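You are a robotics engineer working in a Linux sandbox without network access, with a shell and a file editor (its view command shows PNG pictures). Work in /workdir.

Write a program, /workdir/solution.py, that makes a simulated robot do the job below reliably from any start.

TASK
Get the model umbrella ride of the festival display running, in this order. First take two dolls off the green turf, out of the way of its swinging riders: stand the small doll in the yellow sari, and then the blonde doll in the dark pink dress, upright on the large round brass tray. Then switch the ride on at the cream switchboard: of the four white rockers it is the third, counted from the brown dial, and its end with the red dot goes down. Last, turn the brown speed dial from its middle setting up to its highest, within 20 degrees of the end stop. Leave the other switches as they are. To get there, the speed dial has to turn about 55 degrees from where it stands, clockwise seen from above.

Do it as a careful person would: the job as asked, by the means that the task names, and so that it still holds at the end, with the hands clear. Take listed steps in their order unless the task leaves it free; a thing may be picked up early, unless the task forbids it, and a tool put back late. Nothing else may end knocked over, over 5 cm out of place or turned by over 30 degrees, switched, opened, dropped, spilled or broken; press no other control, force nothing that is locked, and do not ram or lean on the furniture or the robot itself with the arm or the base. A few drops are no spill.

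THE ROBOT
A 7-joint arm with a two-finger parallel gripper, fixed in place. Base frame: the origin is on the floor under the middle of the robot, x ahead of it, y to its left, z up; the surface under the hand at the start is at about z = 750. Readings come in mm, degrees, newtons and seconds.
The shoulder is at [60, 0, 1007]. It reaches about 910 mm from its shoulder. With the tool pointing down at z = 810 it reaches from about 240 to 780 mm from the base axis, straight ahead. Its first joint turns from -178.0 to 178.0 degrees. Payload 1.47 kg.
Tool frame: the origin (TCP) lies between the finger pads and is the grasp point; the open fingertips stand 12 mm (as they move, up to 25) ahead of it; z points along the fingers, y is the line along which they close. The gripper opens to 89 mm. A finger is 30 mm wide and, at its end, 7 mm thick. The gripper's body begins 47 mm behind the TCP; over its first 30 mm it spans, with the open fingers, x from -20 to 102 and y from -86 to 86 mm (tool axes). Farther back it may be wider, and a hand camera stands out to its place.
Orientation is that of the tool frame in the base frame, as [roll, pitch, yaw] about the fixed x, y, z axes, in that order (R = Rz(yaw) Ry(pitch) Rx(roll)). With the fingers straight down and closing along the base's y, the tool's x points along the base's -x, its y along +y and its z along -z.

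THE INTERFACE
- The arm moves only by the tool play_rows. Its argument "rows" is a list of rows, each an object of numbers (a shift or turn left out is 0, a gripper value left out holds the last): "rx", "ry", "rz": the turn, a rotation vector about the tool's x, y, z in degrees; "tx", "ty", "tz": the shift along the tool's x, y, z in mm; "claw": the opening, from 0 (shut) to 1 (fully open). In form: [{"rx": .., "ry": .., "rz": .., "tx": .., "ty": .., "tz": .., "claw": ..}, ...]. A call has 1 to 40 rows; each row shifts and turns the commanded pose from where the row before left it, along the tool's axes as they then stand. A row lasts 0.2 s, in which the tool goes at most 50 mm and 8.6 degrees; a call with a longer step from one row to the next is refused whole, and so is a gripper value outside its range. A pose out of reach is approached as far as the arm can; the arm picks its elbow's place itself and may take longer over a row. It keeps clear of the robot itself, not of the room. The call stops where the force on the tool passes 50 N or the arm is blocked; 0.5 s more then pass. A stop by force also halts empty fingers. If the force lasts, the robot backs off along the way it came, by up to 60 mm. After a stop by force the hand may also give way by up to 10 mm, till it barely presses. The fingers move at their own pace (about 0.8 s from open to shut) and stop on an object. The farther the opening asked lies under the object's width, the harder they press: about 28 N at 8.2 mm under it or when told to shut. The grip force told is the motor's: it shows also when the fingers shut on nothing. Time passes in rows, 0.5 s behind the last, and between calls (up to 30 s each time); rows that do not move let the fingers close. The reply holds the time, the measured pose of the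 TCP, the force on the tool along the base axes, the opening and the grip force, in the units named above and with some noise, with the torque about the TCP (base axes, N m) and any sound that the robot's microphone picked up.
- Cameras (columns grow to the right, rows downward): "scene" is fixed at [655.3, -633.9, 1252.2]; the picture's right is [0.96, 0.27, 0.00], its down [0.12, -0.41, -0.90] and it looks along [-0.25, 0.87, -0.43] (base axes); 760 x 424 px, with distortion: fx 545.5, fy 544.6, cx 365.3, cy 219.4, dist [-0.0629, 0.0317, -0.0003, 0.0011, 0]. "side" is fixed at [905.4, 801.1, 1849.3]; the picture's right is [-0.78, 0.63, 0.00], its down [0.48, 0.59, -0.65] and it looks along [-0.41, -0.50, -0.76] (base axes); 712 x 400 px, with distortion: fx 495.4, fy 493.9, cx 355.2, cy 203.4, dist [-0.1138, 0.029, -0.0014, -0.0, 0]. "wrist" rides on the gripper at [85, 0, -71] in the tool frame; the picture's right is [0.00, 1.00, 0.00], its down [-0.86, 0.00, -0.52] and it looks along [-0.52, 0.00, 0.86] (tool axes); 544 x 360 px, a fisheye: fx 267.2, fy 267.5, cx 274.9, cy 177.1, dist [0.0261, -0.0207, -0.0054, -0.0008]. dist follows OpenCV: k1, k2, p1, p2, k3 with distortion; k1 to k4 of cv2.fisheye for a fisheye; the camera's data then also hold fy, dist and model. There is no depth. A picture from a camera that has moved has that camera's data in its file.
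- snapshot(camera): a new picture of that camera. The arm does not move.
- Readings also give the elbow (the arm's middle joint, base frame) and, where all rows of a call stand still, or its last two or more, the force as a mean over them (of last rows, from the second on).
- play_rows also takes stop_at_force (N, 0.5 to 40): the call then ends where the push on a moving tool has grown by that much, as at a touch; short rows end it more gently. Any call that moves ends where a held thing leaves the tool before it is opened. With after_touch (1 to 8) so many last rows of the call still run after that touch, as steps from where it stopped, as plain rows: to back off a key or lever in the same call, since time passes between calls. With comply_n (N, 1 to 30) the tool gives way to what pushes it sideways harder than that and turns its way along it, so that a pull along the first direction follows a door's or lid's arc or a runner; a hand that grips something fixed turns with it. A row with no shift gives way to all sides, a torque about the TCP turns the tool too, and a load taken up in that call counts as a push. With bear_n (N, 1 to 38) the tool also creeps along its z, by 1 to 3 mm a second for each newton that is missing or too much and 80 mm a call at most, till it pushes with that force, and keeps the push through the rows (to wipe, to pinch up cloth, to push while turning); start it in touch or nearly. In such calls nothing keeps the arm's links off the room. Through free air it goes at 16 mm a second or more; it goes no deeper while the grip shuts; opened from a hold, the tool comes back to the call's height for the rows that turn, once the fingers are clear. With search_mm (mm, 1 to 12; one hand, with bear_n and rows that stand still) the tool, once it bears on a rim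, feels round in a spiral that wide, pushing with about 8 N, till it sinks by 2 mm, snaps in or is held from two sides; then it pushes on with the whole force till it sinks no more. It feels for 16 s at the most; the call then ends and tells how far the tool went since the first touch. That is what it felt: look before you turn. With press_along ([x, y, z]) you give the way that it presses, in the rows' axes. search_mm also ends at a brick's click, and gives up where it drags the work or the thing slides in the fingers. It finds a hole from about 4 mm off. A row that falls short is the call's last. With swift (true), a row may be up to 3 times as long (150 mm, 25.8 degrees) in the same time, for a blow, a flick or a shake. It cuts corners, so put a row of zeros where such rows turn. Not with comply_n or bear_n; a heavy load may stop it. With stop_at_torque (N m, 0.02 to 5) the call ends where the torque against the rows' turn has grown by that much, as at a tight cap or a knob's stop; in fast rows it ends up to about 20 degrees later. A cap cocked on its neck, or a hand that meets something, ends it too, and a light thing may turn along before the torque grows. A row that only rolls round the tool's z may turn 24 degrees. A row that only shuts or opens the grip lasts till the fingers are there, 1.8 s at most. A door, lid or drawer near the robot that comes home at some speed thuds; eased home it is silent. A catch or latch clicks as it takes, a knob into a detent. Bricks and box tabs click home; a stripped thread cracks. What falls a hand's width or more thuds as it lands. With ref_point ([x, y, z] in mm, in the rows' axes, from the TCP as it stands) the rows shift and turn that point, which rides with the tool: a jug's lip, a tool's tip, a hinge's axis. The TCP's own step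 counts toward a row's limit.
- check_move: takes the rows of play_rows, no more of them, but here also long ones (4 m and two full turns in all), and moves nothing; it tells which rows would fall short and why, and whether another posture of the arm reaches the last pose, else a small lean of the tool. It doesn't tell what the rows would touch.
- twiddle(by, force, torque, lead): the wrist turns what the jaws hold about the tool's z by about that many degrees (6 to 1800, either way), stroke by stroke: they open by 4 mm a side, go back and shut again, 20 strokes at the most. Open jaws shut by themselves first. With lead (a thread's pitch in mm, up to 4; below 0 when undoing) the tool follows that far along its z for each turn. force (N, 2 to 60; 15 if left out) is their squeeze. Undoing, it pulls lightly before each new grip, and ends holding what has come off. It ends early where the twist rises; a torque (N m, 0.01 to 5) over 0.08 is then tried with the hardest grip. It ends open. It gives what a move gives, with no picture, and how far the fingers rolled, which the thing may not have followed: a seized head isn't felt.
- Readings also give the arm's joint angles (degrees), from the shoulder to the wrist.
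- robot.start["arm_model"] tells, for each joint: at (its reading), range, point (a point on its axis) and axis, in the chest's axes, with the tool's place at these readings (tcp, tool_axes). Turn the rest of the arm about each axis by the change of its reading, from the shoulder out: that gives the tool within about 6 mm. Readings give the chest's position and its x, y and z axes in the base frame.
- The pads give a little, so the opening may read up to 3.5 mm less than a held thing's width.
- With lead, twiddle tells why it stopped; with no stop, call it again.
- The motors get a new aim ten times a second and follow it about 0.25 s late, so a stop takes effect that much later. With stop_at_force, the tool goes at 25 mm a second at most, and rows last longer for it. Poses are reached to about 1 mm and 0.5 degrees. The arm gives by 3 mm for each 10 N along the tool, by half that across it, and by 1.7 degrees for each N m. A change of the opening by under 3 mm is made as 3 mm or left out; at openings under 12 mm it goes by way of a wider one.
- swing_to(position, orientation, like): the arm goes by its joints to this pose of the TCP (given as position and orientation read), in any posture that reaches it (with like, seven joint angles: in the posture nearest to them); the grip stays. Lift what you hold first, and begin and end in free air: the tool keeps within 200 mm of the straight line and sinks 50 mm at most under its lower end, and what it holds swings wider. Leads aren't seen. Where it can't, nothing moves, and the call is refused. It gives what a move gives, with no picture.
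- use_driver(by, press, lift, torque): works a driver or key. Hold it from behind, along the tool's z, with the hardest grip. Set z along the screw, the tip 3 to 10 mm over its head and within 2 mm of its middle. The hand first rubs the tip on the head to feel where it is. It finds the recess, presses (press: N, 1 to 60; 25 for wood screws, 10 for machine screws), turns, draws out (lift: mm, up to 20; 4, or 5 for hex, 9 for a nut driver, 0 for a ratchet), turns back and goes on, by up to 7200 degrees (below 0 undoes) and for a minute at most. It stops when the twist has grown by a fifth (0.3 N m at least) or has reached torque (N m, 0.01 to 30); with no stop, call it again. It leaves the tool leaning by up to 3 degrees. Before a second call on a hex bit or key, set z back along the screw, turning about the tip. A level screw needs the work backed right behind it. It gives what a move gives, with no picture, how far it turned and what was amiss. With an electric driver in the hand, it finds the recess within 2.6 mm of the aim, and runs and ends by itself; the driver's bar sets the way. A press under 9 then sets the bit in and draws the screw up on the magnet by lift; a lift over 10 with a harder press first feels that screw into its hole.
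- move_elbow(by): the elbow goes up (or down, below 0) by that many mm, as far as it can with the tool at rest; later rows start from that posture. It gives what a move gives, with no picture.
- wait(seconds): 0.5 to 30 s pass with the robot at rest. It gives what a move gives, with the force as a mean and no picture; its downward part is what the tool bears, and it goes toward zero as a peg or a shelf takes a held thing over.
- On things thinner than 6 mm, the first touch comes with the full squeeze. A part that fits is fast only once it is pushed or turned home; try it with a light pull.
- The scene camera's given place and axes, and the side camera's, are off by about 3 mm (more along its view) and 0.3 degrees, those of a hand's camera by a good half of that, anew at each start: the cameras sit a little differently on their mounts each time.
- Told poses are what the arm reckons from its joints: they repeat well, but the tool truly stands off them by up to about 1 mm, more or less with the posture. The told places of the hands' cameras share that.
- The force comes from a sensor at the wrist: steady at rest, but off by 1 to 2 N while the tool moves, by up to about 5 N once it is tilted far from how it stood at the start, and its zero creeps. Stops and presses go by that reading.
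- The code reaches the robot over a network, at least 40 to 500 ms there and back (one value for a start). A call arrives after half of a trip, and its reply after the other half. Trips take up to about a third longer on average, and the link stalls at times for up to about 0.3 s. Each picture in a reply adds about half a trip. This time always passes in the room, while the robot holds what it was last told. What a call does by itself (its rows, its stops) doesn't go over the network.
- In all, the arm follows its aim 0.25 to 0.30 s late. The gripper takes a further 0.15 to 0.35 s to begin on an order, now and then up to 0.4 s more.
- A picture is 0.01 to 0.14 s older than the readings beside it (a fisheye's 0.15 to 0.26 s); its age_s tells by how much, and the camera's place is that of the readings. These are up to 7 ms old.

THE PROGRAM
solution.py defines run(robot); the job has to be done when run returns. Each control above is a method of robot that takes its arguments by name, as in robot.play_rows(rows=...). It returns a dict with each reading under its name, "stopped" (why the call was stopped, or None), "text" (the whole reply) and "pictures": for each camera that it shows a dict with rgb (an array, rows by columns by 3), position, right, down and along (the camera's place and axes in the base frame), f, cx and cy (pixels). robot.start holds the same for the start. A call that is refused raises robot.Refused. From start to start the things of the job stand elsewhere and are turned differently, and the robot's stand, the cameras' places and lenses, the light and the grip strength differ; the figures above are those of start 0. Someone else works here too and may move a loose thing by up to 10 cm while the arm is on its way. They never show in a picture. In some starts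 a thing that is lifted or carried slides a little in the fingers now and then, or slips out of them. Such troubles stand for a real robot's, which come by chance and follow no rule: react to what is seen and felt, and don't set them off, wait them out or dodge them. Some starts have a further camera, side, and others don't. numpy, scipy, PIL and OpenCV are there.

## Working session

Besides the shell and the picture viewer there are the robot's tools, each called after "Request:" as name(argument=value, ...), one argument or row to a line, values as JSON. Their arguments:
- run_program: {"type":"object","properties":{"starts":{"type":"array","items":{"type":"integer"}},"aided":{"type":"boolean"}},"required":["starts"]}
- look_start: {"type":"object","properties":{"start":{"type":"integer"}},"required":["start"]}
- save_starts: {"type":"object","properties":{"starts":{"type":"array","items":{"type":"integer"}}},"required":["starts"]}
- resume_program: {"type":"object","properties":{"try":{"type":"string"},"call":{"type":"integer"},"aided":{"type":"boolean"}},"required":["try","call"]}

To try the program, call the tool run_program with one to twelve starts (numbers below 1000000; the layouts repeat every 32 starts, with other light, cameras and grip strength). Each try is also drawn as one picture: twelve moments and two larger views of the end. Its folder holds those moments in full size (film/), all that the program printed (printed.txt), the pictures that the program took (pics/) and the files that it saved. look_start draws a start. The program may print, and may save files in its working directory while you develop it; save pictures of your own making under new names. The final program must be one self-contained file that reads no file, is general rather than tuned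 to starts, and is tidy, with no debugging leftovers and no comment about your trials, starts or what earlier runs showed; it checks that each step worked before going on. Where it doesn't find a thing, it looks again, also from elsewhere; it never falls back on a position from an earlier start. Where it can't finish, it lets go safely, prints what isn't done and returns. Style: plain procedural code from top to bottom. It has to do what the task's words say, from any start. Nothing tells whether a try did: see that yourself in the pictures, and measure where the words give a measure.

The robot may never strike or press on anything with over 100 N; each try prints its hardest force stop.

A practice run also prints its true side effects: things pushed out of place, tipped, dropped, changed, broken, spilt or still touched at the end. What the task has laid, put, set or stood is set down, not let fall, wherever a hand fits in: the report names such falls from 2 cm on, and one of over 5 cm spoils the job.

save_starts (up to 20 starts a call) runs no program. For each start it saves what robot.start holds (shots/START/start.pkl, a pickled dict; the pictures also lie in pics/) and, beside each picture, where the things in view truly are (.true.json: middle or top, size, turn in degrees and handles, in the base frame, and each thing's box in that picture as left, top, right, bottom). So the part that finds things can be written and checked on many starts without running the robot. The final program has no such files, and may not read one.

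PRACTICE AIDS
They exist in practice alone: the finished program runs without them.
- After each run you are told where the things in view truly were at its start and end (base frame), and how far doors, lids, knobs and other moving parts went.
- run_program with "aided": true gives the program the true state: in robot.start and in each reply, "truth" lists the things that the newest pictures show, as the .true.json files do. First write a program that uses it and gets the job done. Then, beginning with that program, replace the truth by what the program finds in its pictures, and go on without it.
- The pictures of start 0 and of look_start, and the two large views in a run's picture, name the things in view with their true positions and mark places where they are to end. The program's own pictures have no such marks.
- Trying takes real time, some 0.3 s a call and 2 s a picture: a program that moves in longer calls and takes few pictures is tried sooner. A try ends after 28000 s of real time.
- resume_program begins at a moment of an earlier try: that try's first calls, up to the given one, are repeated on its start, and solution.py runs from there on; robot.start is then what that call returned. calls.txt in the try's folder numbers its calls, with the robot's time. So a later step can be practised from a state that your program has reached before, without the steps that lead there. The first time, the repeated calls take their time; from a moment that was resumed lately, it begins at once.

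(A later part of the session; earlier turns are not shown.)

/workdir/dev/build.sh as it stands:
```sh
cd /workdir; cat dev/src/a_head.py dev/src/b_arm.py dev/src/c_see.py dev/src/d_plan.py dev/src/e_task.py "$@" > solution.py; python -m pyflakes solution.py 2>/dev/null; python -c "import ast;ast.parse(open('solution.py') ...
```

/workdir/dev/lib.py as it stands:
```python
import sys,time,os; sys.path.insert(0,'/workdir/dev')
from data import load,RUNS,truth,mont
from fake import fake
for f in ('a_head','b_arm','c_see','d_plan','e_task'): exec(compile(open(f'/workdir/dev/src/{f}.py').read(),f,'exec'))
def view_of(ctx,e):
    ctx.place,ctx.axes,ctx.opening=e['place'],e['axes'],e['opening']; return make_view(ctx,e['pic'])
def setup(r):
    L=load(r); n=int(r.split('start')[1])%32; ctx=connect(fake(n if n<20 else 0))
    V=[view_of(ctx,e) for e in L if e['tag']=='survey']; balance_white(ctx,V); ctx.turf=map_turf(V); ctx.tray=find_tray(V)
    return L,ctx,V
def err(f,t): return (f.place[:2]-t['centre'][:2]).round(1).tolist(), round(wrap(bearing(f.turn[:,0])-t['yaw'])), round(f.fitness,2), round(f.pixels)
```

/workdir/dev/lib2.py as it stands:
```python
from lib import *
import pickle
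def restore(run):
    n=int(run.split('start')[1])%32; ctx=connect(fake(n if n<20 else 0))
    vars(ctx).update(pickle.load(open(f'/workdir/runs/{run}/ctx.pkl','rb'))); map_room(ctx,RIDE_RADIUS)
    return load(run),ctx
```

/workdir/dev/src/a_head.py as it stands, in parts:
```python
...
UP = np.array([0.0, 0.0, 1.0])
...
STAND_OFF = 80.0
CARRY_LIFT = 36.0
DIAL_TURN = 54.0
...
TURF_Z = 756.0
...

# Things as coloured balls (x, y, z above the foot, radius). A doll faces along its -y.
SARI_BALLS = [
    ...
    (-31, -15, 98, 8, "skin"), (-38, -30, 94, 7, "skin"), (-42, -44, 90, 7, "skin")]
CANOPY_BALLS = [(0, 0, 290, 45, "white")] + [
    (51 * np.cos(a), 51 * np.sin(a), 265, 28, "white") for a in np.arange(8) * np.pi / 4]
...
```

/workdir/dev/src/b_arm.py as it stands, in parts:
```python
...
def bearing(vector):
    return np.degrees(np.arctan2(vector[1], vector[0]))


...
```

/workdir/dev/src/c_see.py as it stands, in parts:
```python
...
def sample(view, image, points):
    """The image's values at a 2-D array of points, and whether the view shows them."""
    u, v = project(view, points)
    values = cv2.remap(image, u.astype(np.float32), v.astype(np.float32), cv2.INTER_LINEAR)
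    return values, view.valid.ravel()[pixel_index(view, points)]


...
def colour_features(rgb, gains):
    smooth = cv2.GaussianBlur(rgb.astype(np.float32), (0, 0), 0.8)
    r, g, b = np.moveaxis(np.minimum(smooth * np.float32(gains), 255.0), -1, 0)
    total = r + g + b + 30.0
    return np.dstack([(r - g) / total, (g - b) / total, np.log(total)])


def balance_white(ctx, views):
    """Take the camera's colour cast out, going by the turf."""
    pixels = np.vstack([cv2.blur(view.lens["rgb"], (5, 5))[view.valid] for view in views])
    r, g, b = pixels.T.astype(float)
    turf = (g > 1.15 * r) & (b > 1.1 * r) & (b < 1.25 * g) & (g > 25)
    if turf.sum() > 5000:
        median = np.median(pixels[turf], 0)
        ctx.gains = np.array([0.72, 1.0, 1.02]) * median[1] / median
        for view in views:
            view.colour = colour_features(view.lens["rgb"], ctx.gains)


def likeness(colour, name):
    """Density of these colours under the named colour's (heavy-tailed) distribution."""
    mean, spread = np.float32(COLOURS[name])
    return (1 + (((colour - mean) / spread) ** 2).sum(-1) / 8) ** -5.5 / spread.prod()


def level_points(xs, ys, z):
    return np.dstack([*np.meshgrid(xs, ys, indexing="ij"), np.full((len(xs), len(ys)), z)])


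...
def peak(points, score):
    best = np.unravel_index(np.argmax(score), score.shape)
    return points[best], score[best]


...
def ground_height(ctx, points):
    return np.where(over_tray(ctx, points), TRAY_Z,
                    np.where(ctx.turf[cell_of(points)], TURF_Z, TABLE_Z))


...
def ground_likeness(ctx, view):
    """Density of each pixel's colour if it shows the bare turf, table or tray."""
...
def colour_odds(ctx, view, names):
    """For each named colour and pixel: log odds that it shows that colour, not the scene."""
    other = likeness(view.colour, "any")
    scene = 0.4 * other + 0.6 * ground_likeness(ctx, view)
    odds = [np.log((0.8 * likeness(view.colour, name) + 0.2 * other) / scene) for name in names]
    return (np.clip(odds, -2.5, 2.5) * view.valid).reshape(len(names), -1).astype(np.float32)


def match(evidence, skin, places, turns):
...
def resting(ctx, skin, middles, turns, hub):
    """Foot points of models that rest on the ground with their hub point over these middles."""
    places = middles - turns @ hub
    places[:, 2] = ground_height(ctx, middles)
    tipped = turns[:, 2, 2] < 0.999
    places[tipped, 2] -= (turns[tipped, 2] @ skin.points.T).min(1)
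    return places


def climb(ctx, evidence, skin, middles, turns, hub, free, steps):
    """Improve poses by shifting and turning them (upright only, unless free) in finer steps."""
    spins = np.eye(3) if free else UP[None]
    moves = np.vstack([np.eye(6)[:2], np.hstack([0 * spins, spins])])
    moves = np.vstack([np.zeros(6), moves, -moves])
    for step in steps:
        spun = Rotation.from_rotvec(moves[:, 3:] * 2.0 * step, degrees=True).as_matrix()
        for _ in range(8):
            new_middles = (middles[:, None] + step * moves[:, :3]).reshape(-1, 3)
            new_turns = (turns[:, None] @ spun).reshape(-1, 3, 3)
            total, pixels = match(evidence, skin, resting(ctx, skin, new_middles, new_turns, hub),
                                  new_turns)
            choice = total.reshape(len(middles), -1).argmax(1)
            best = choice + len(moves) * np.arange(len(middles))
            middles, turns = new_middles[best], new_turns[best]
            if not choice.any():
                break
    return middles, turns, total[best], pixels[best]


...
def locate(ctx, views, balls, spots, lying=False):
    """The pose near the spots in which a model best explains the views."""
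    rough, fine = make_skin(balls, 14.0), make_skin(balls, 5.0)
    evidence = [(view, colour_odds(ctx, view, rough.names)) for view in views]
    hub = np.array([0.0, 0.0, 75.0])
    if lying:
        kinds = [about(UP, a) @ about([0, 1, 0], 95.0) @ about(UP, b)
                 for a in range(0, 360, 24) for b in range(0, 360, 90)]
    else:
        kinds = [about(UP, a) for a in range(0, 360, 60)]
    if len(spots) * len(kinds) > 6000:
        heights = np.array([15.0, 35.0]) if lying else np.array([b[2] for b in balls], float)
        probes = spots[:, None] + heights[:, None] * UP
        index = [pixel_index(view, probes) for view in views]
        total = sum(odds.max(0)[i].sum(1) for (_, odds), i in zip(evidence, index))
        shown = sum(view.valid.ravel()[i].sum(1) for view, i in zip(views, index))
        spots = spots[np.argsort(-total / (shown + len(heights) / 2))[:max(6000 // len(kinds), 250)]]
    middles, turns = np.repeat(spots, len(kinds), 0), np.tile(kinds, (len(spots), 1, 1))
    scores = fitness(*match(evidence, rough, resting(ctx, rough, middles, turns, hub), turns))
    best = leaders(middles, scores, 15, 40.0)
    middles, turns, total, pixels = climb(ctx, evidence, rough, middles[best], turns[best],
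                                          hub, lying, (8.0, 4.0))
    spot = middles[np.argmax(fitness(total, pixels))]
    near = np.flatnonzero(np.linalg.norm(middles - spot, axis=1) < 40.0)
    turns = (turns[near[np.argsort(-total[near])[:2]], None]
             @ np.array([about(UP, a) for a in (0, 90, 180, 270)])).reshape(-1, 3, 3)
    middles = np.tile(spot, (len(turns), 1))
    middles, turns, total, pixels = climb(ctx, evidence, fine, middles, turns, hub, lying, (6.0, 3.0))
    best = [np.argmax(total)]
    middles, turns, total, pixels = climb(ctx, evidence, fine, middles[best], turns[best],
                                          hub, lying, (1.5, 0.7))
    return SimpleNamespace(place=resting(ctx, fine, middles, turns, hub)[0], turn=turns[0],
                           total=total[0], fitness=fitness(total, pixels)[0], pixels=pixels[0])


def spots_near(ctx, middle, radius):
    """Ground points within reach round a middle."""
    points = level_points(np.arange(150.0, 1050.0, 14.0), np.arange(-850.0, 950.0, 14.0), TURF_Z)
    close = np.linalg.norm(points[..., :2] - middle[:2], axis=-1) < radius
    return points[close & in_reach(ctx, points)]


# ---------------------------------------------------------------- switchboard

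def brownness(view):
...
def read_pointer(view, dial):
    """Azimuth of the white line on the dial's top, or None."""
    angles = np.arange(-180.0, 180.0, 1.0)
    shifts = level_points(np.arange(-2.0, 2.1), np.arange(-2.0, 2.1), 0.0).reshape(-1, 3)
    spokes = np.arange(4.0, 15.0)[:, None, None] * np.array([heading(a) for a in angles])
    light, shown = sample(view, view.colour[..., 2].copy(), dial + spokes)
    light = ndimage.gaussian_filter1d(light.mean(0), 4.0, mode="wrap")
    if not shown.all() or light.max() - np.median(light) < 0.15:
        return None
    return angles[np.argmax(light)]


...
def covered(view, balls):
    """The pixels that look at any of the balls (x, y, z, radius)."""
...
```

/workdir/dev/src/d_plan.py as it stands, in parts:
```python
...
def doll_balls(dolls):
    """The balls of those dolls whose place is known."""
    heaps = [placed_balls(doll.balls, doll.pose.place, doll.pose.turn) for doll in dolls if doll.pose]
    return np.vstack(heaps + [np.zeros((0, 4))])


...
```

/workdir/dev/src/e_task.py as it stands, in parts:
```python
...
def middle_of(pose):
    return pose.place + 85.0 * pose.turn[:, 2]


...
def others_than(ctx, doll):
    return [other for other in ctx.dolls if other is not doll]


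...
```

View /workdir/dev/t.png

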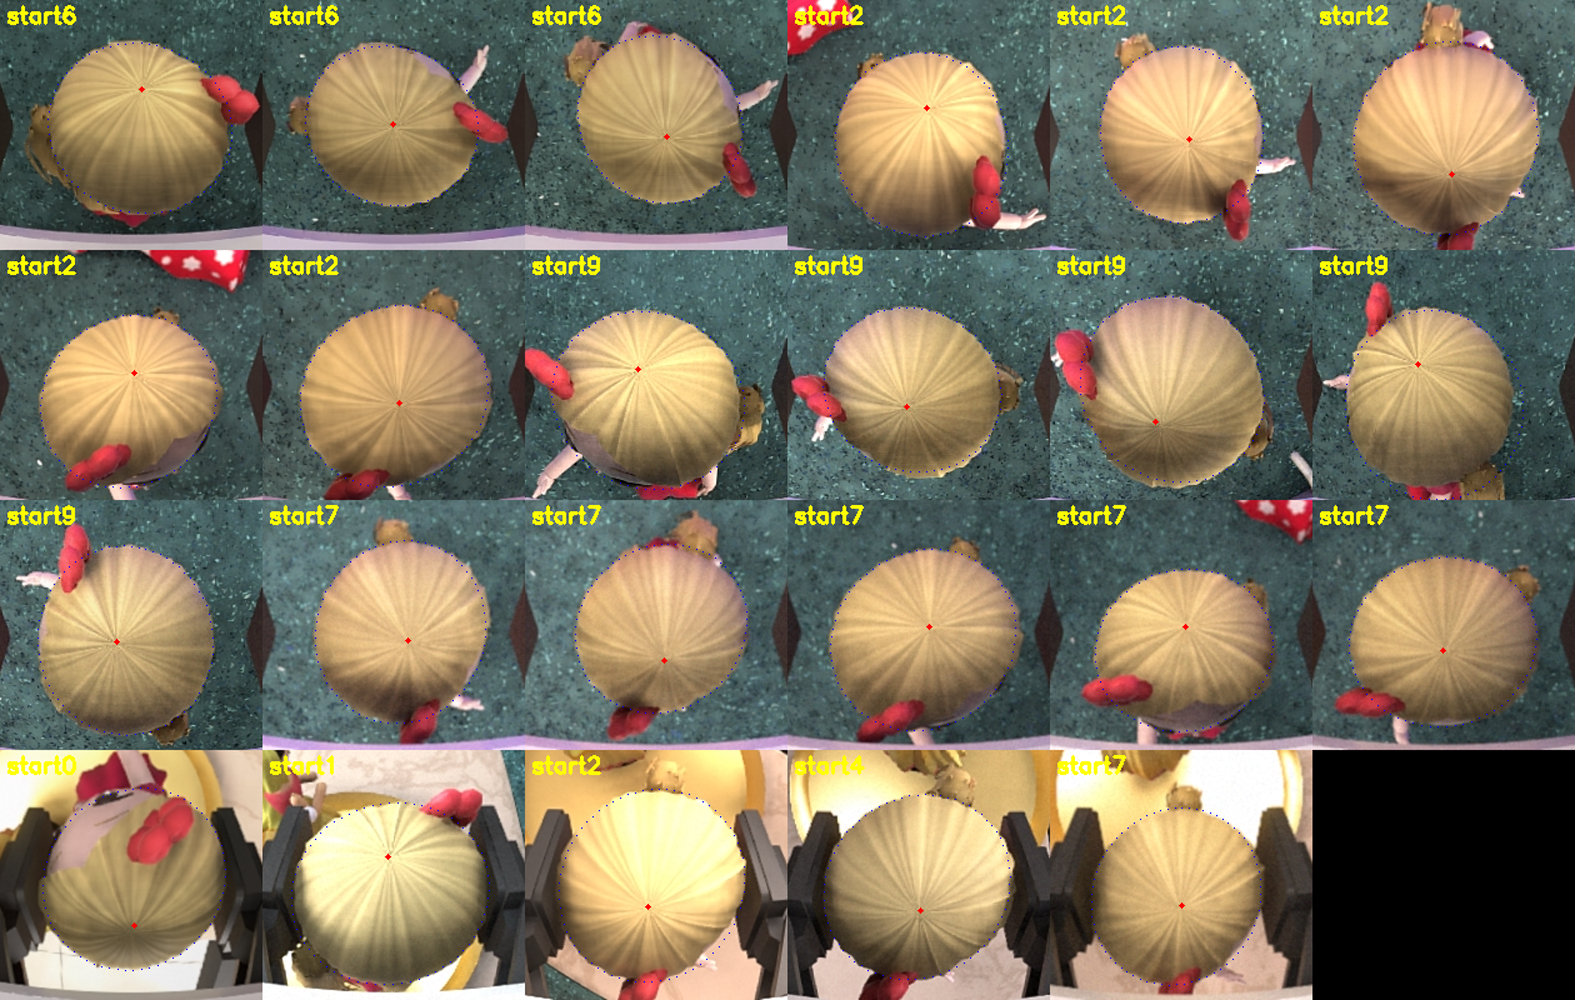

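```bash
cd /workdir/dev; cp -r src src_v1; python - <<'E'
import re
def sub(f,a,b):
    s=open(f).read(); assert s.count(a)==1,(f,a,s.count(a)); open(f,'w').write(s.replace(a,b))
f='src/a_head.py'
sub(f,'CARRY_LIFT = 36.0','CARRY_LIFT = 38.0')
sub(f,'''# Things as coloured balls''','''PALE = ("gold", "lime", "hair", "skin")

# Things as coloured balls''')
sub(f,'''CANOPY_BALLS = [''','''HEAD_RADII = np.array([32.0, 29.0, 30.0])
CROWN = np.array([-0.01, -0.05, 1.0])
CANOPY_BALLS = [''')
f='src/c_see.py'
sub(f,'np.minimum(smooth * np.float32(gains), 255.0)','np.minimum(smooth * np.float32(gains), 255.0 * min(gains))')
sub(f,'''        ctx.gains = np.array([0.72, 1.0, 1.02]) * median[1] / median
''','''        gains = np.array([0.72, 1.0, 1.02]) / median
        ctx.gains = gains / gains.min()
''')
sub(f,'np.minimum(smooth * np.float32(gains), 255.0 * min(gains))','np.minimum(smooth * np.float32(gains), 255.0)')
sub(f,'''    other = likeness(view.colour, "any")
    scene = 0.4 * other + 0.6 * ground_likeness(ctx, view)
    odds = [np.log((0.8 * likeness(view.colour, name) + 0.2 * other) / scene) for name in names]
''','''    other = likeness(view.colour, "any")
    ground = ground_likeness(ctx, view)
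    sunlit = np.minimum(likeness(view.colour, "glare") + likeness(view.colour, "brass"), ground)
    odds = [np.log((0.8 * likeness(view.colour, name) + 0.2 * other + 0.5 * sunlit * (name in PALE))
                   / (0.4 * other + 0.6 * ground)) for name in names]
''')
sub(f,'''    """Foot points of models that rest on the ground with their hub point over these middles."""
    places = middles - turns @ hub
    places[:, 2] = ground_height(ctx, middles)
    tipped = turns[:, 2, 2] < 0.999
    places[tipped, 2] -= (turns[tipped, 2] @ skin.points.T).min(1)
''','''    """Foot points of models with their hub over these middles, raised as these are over the turf."""
    places = middles - turns @ HUB
    places[:, 2] = ground_height(ctx, middles) + np.maximum(middles[:, 2] - TURF_Z, 0.0)
    tipped = turns[:, 2, 2] < 0.999
    places[tipped, 2] -= (turns[tipped, 2] @ skin.points.T).min(1)
''')
s=open(f).read()
s=s.replace('    hub = np.array([0.0, 0.0, 75.0])\n','').replace(', hub, lying',', lying').replace('''
                                          hub, lying''',' lying').replace(', hub, free',', free').replace(', hub)',')')
open(f,'w').write(s)
sub(f,'''    spins = np.eye(3) if free else UP[None]
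    moves = np.vstack([np.eye(6)[:2], np.hstack([0 * spins, spins])])
''','''    moves = np.eye(6) if free else np.eye(6)[[0, 1, 5]]
''')
sub('src/a_head.py','HEAD_RADII =','HUB = np.array([0.0, 0.0, 75.0])\nHEAD_RADII =')
sub(f,'''    shifts = level_points(np.arange(-2.0, 2.1), np.arange(-2.0, 2.1), 0.0).reshape(-1, 3)
''','')
sub(f,'''# ---------------------------------------------------------------- switchboard
''','''# ---------------------------------------------------------------- the blonde doll's head

def head_outline(view, centres, shape, scale):
    """Points round the outline of a head at each centre, drawn larger or smaller by scale."""
    way = np.linalg.solve(shape, (view.eye - centres).T).T
    distance = np.linalg.norm(way, axis=1, keepdims=True)
    way /= distance
    side = np.cross(way, np.linalg.solve(shape, view.frame[:, 0]))
    side /= np.linalg.norm(side, axis=1, keepdims=True)
    angles = np.radians(np.arange(0.0, 360.0, 5.0))[:, None, None]
    rim = np.cos(angles) * side + np.sin(angles) * np.cross(way, side)
    return centres + (way / distance + scale * np.sqrt(1 - distance ** -2) * rim) @ shape.T


def find_head(view, centre, shape, axes):
    """The head's centre, near this one: where its outline lies on edges of the picture."""
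    rgb = cv2.GaussianBlur(view.lens["rgb"].astype(np.float32), (0, 0), 0.8)
    for count, step in ((15, 1.5), (5, 0.4)):
        span = step * np.arange(-count, count + 1)
        shifts = np.stack(np.meshgrid(span, step * np.arange(-3, 4), span), -1).reshape(-1, 3)
        centres = centre + shifts @ axes.T
        inside, outside = (sample(view, rgb, head_outline(view, centres, shape, scale))[0]
                           for scale in (0.97, 1.03))
        edge = np.linalg.norm(inside - outside, axis=-1)
        centre = centres[np.argmax((edge / (edge + 40.0)).mean(0))]
    return centre


def find_crown(view, centre, shape):
    """The point of the head from which the strands of hair run out, or None."""
    x, y = np.meshgrid(*[np.radians(np.arange(-70.0, 70.1, 0.5))] * 2)
    angle = np.hypot(x, y) + 1e-9
    scalp = centre + np.dstack([x * np.sin(angle) / angle, y * np.sin(angle) / angle,
                                np.cos(angle)]) @ shape.T
    sight = view.eye - scalp
    facing = (sight * (scalp - centre)).sum(-1) > 7.5 * np.linalg.norm(sight, axis=-1)
    grey, _ = sample(view, view.lens["rgb"].astype(np.float32).mean(-1), scalp)
    down, right = np.gradient(cv2.GaussianBlur(grey, (0, 0), 1.2))
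    grain = (right + 1j * down) ** 2 / (right ** 2 + down ** 2 + 0.3) * facing
    span = np.arange(-50, 51)
    spoke = span + 1j * span[:, None]
    length = np.abs(spoke) + 1e-6
    star = -(spoke / length) ** 2 * ((length > 4) & (length < 50)) / (length + 8)
    score = cv2.filter2D(grain.real, -1, star.real) + cv2.filter2D(grain.imag, -1, star.imag)
    crown, score = peak(scalp, score * facing / np.abs(star).sum())
    return crown if score > 0.18 else None


# ---------------------------------------------------------------- switchboard
''')
E
grep -n "hub\|climb(" src/c_see.py
cat > t9.py <<'E'
from lib2 import *
np.set_printoptions(precision=2,suppress=True,linewidth=200)
def tr(L,idx,n):
    for i in list(idx)[::-1]+list(range(idx[0],0,-1)):
        for t in L[i]['truth'] or []:
            if t['name']==n: return t
N=['yellow sari doll','blonde doll']
def case(r,k,idx,mid=None):
    L,ctx=restore(r); ctx.gains=ctx.gains/ctx.gains.min(); t=tr(L,idx,N[k]); c=np.array(t['centre'],float); doll=ctx.dolls[k]
    if k==0: ctx.dolls[1].pose=None
    V=[view_of(ctx,L[i]) for i in idx]; O=doll_balls(others_than(ctx,doll))
    V=[SimpleNamespace(**{**vars(v),"valid":v.valid&~covered(v,O)}) for v in V]
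    s=f'{r} {N[k][:2]} {idx} true {c} t{t["tilt"]} y{t["yaw"]:.0f}'
    for ly in (0,1):
        p=locate(ctx,V,doll.balls,spots_near(ctx,c+[15,10,0],130),ly); s+=f' | {(middle_of(p)-c).round()} t{np.degrees(np.arccos(min(p.turn[2,2],1))):.0f} y{bearing(p.turn[:,0]):.0f} q{p.fitness:.2f} tot{p.total:.0f}'
    print(s)
if __name__=='__main__':
  for r,k,idx in [('014_start0',0,(11,12)),('014_start0',1,(16,17)),('015_start1',0,(15,16)),('015_start1',1,(20,21)),('015_start2',0,(11,12)),('015_start2',1,(16,17)),('015_start2',1,(16,17,18)),('015_start3',0,(11,12)),('015_start4',0,(11,12)),('015_start4',1,(16,17)),('015_start7',0,(11,12)),('015_start7',1,(16,17,18)),('015_start1',0,(10,11)),('016_start2',1,(8,9))]: case(r,k,idx)
E
python t9.py
```

```text
232:    """Foot points of models with their hub over these middles, raised as these are over the turf."""
240:def climb(ctx, evidence, skin, middles, turns, free, steps):
289:    middles, turns, total, pixels = climb(ctx, evidence, rough, middles[best], turns[best], lying, (8.0, 4.0))
295:    middles, turns, total, pixels = climb(ctx, evidence, fine, middles, turns, lying, (6.0, 3.0))
297:    middles, turns, total, pixels = climb(ctx, evidence, fine, middles[best], turns[best], lying, (1.5, 0.7))
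014_start0 ye (11, 12) true [299. 416. 839.] t0 y-82 | [-0.  1.  0.] t0 y-95 q1.48 tot11755 | [-12. -20. -19.] t74 y-60 q0.77 tot6835
014_start0 bl (16, 17) true [374. 348. 840.] t0 y145 | [-1.  2. -1.] t0 y144 q1.26 tot11314 | [-34. -18. -37.] t60 y-64 q0.23 tot1865
015_start1 ye (15, 16) true [291. 392. 839.] t0 y130 | [0. 1. 0.] t0 y124 q1.47 tot12010 | [ 2. -3.  2.] t6 y135 q1.45 tot12092
015_start1 bl (20, 21) true [348. 315. 840.] t0 y-156 | [-1.  2. -1.] t0 y-156 q1.32 tot11533 | [ -6.  29. -18.] t48 y-46 q0.68 tot5265
015_start2 ye (11, 12) true [ 269. -230.  839.] t0 y-20 | [4. 2. 0.] t0 y-12 q1.09 tot8374 | [  3.  -7. -31.] t63 y-157 q0.74 tot5500
015_start2 bl (16, 17) true [ 326. -147.  840.] t0 y-177 | [ 5. -2. -1.] t0 y-175 q0.41 tot3298 | [-21. -23. -12.] t45 y20 q0.24 tot1295
015_start2 bl (16, 17, 18) true [ 326. -147.  840.] t0 y-177 | [ 3. -1. -1.] t0 y-176 q0.54 tot6645 | [ -1. -16.  -6.] t29 y40 q0.25 tot2580
015_start3 ye (11, 12) true [374. 191. 839.] t0 y-157 | [ 1. -2.  0.] t0 y-168 q1.71 tot12748 | [ 3. -5.  1.] t7 y-177 q1.58 tot11615
015_start4 ye (11, 12) true [ 354. -183.  839.] t0 y-34 | [-1.  2.  0.] t0 y-28 q1.20 tot9426 | [ -4.   7. -35.] t70 y-120 q0.82 tot6271
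015_start4 bl (16, 17) true [359. -94. 840.] t0 y-141 | [-1.  3. -1.] t0 y-142 q1.06 tot8524 | [  5. -33. -27.] t60 y53 q0.92 tot4198
015_start7 ye (11, 12) true [320. 170. 839.] t0 y67 | [2. 2. 0.] t0 y75 q1.54 tot11757 | [ -8. -19. -20.] t59 y-100 q0.64 tot5478
015_start7 bl (16, 17, 18) true [229. -61. 770.] t99 y-57 | [-23. -29.  65.] t0 y-174 q0.21 tot1534 | [3. 1. 9.] t91 y-58 q1.27 tot12329
015_start1 ye (10, 11) true [659. 623. 841.] t0 y-164 | [-0.  1.  0.] t0 y-166 q1.98 tot15405 | [-1.  0.  2.] t3 y169 q1.88 tot14985
016_start2 bl (8, 9) true [ 883. -120.  842.] t0 y-26 | [ 0.  0. -1.] t0 y-27 q2.08 tot29111 | [ 46. -19.  36.] t60 y21 q0.79 tot11873
```

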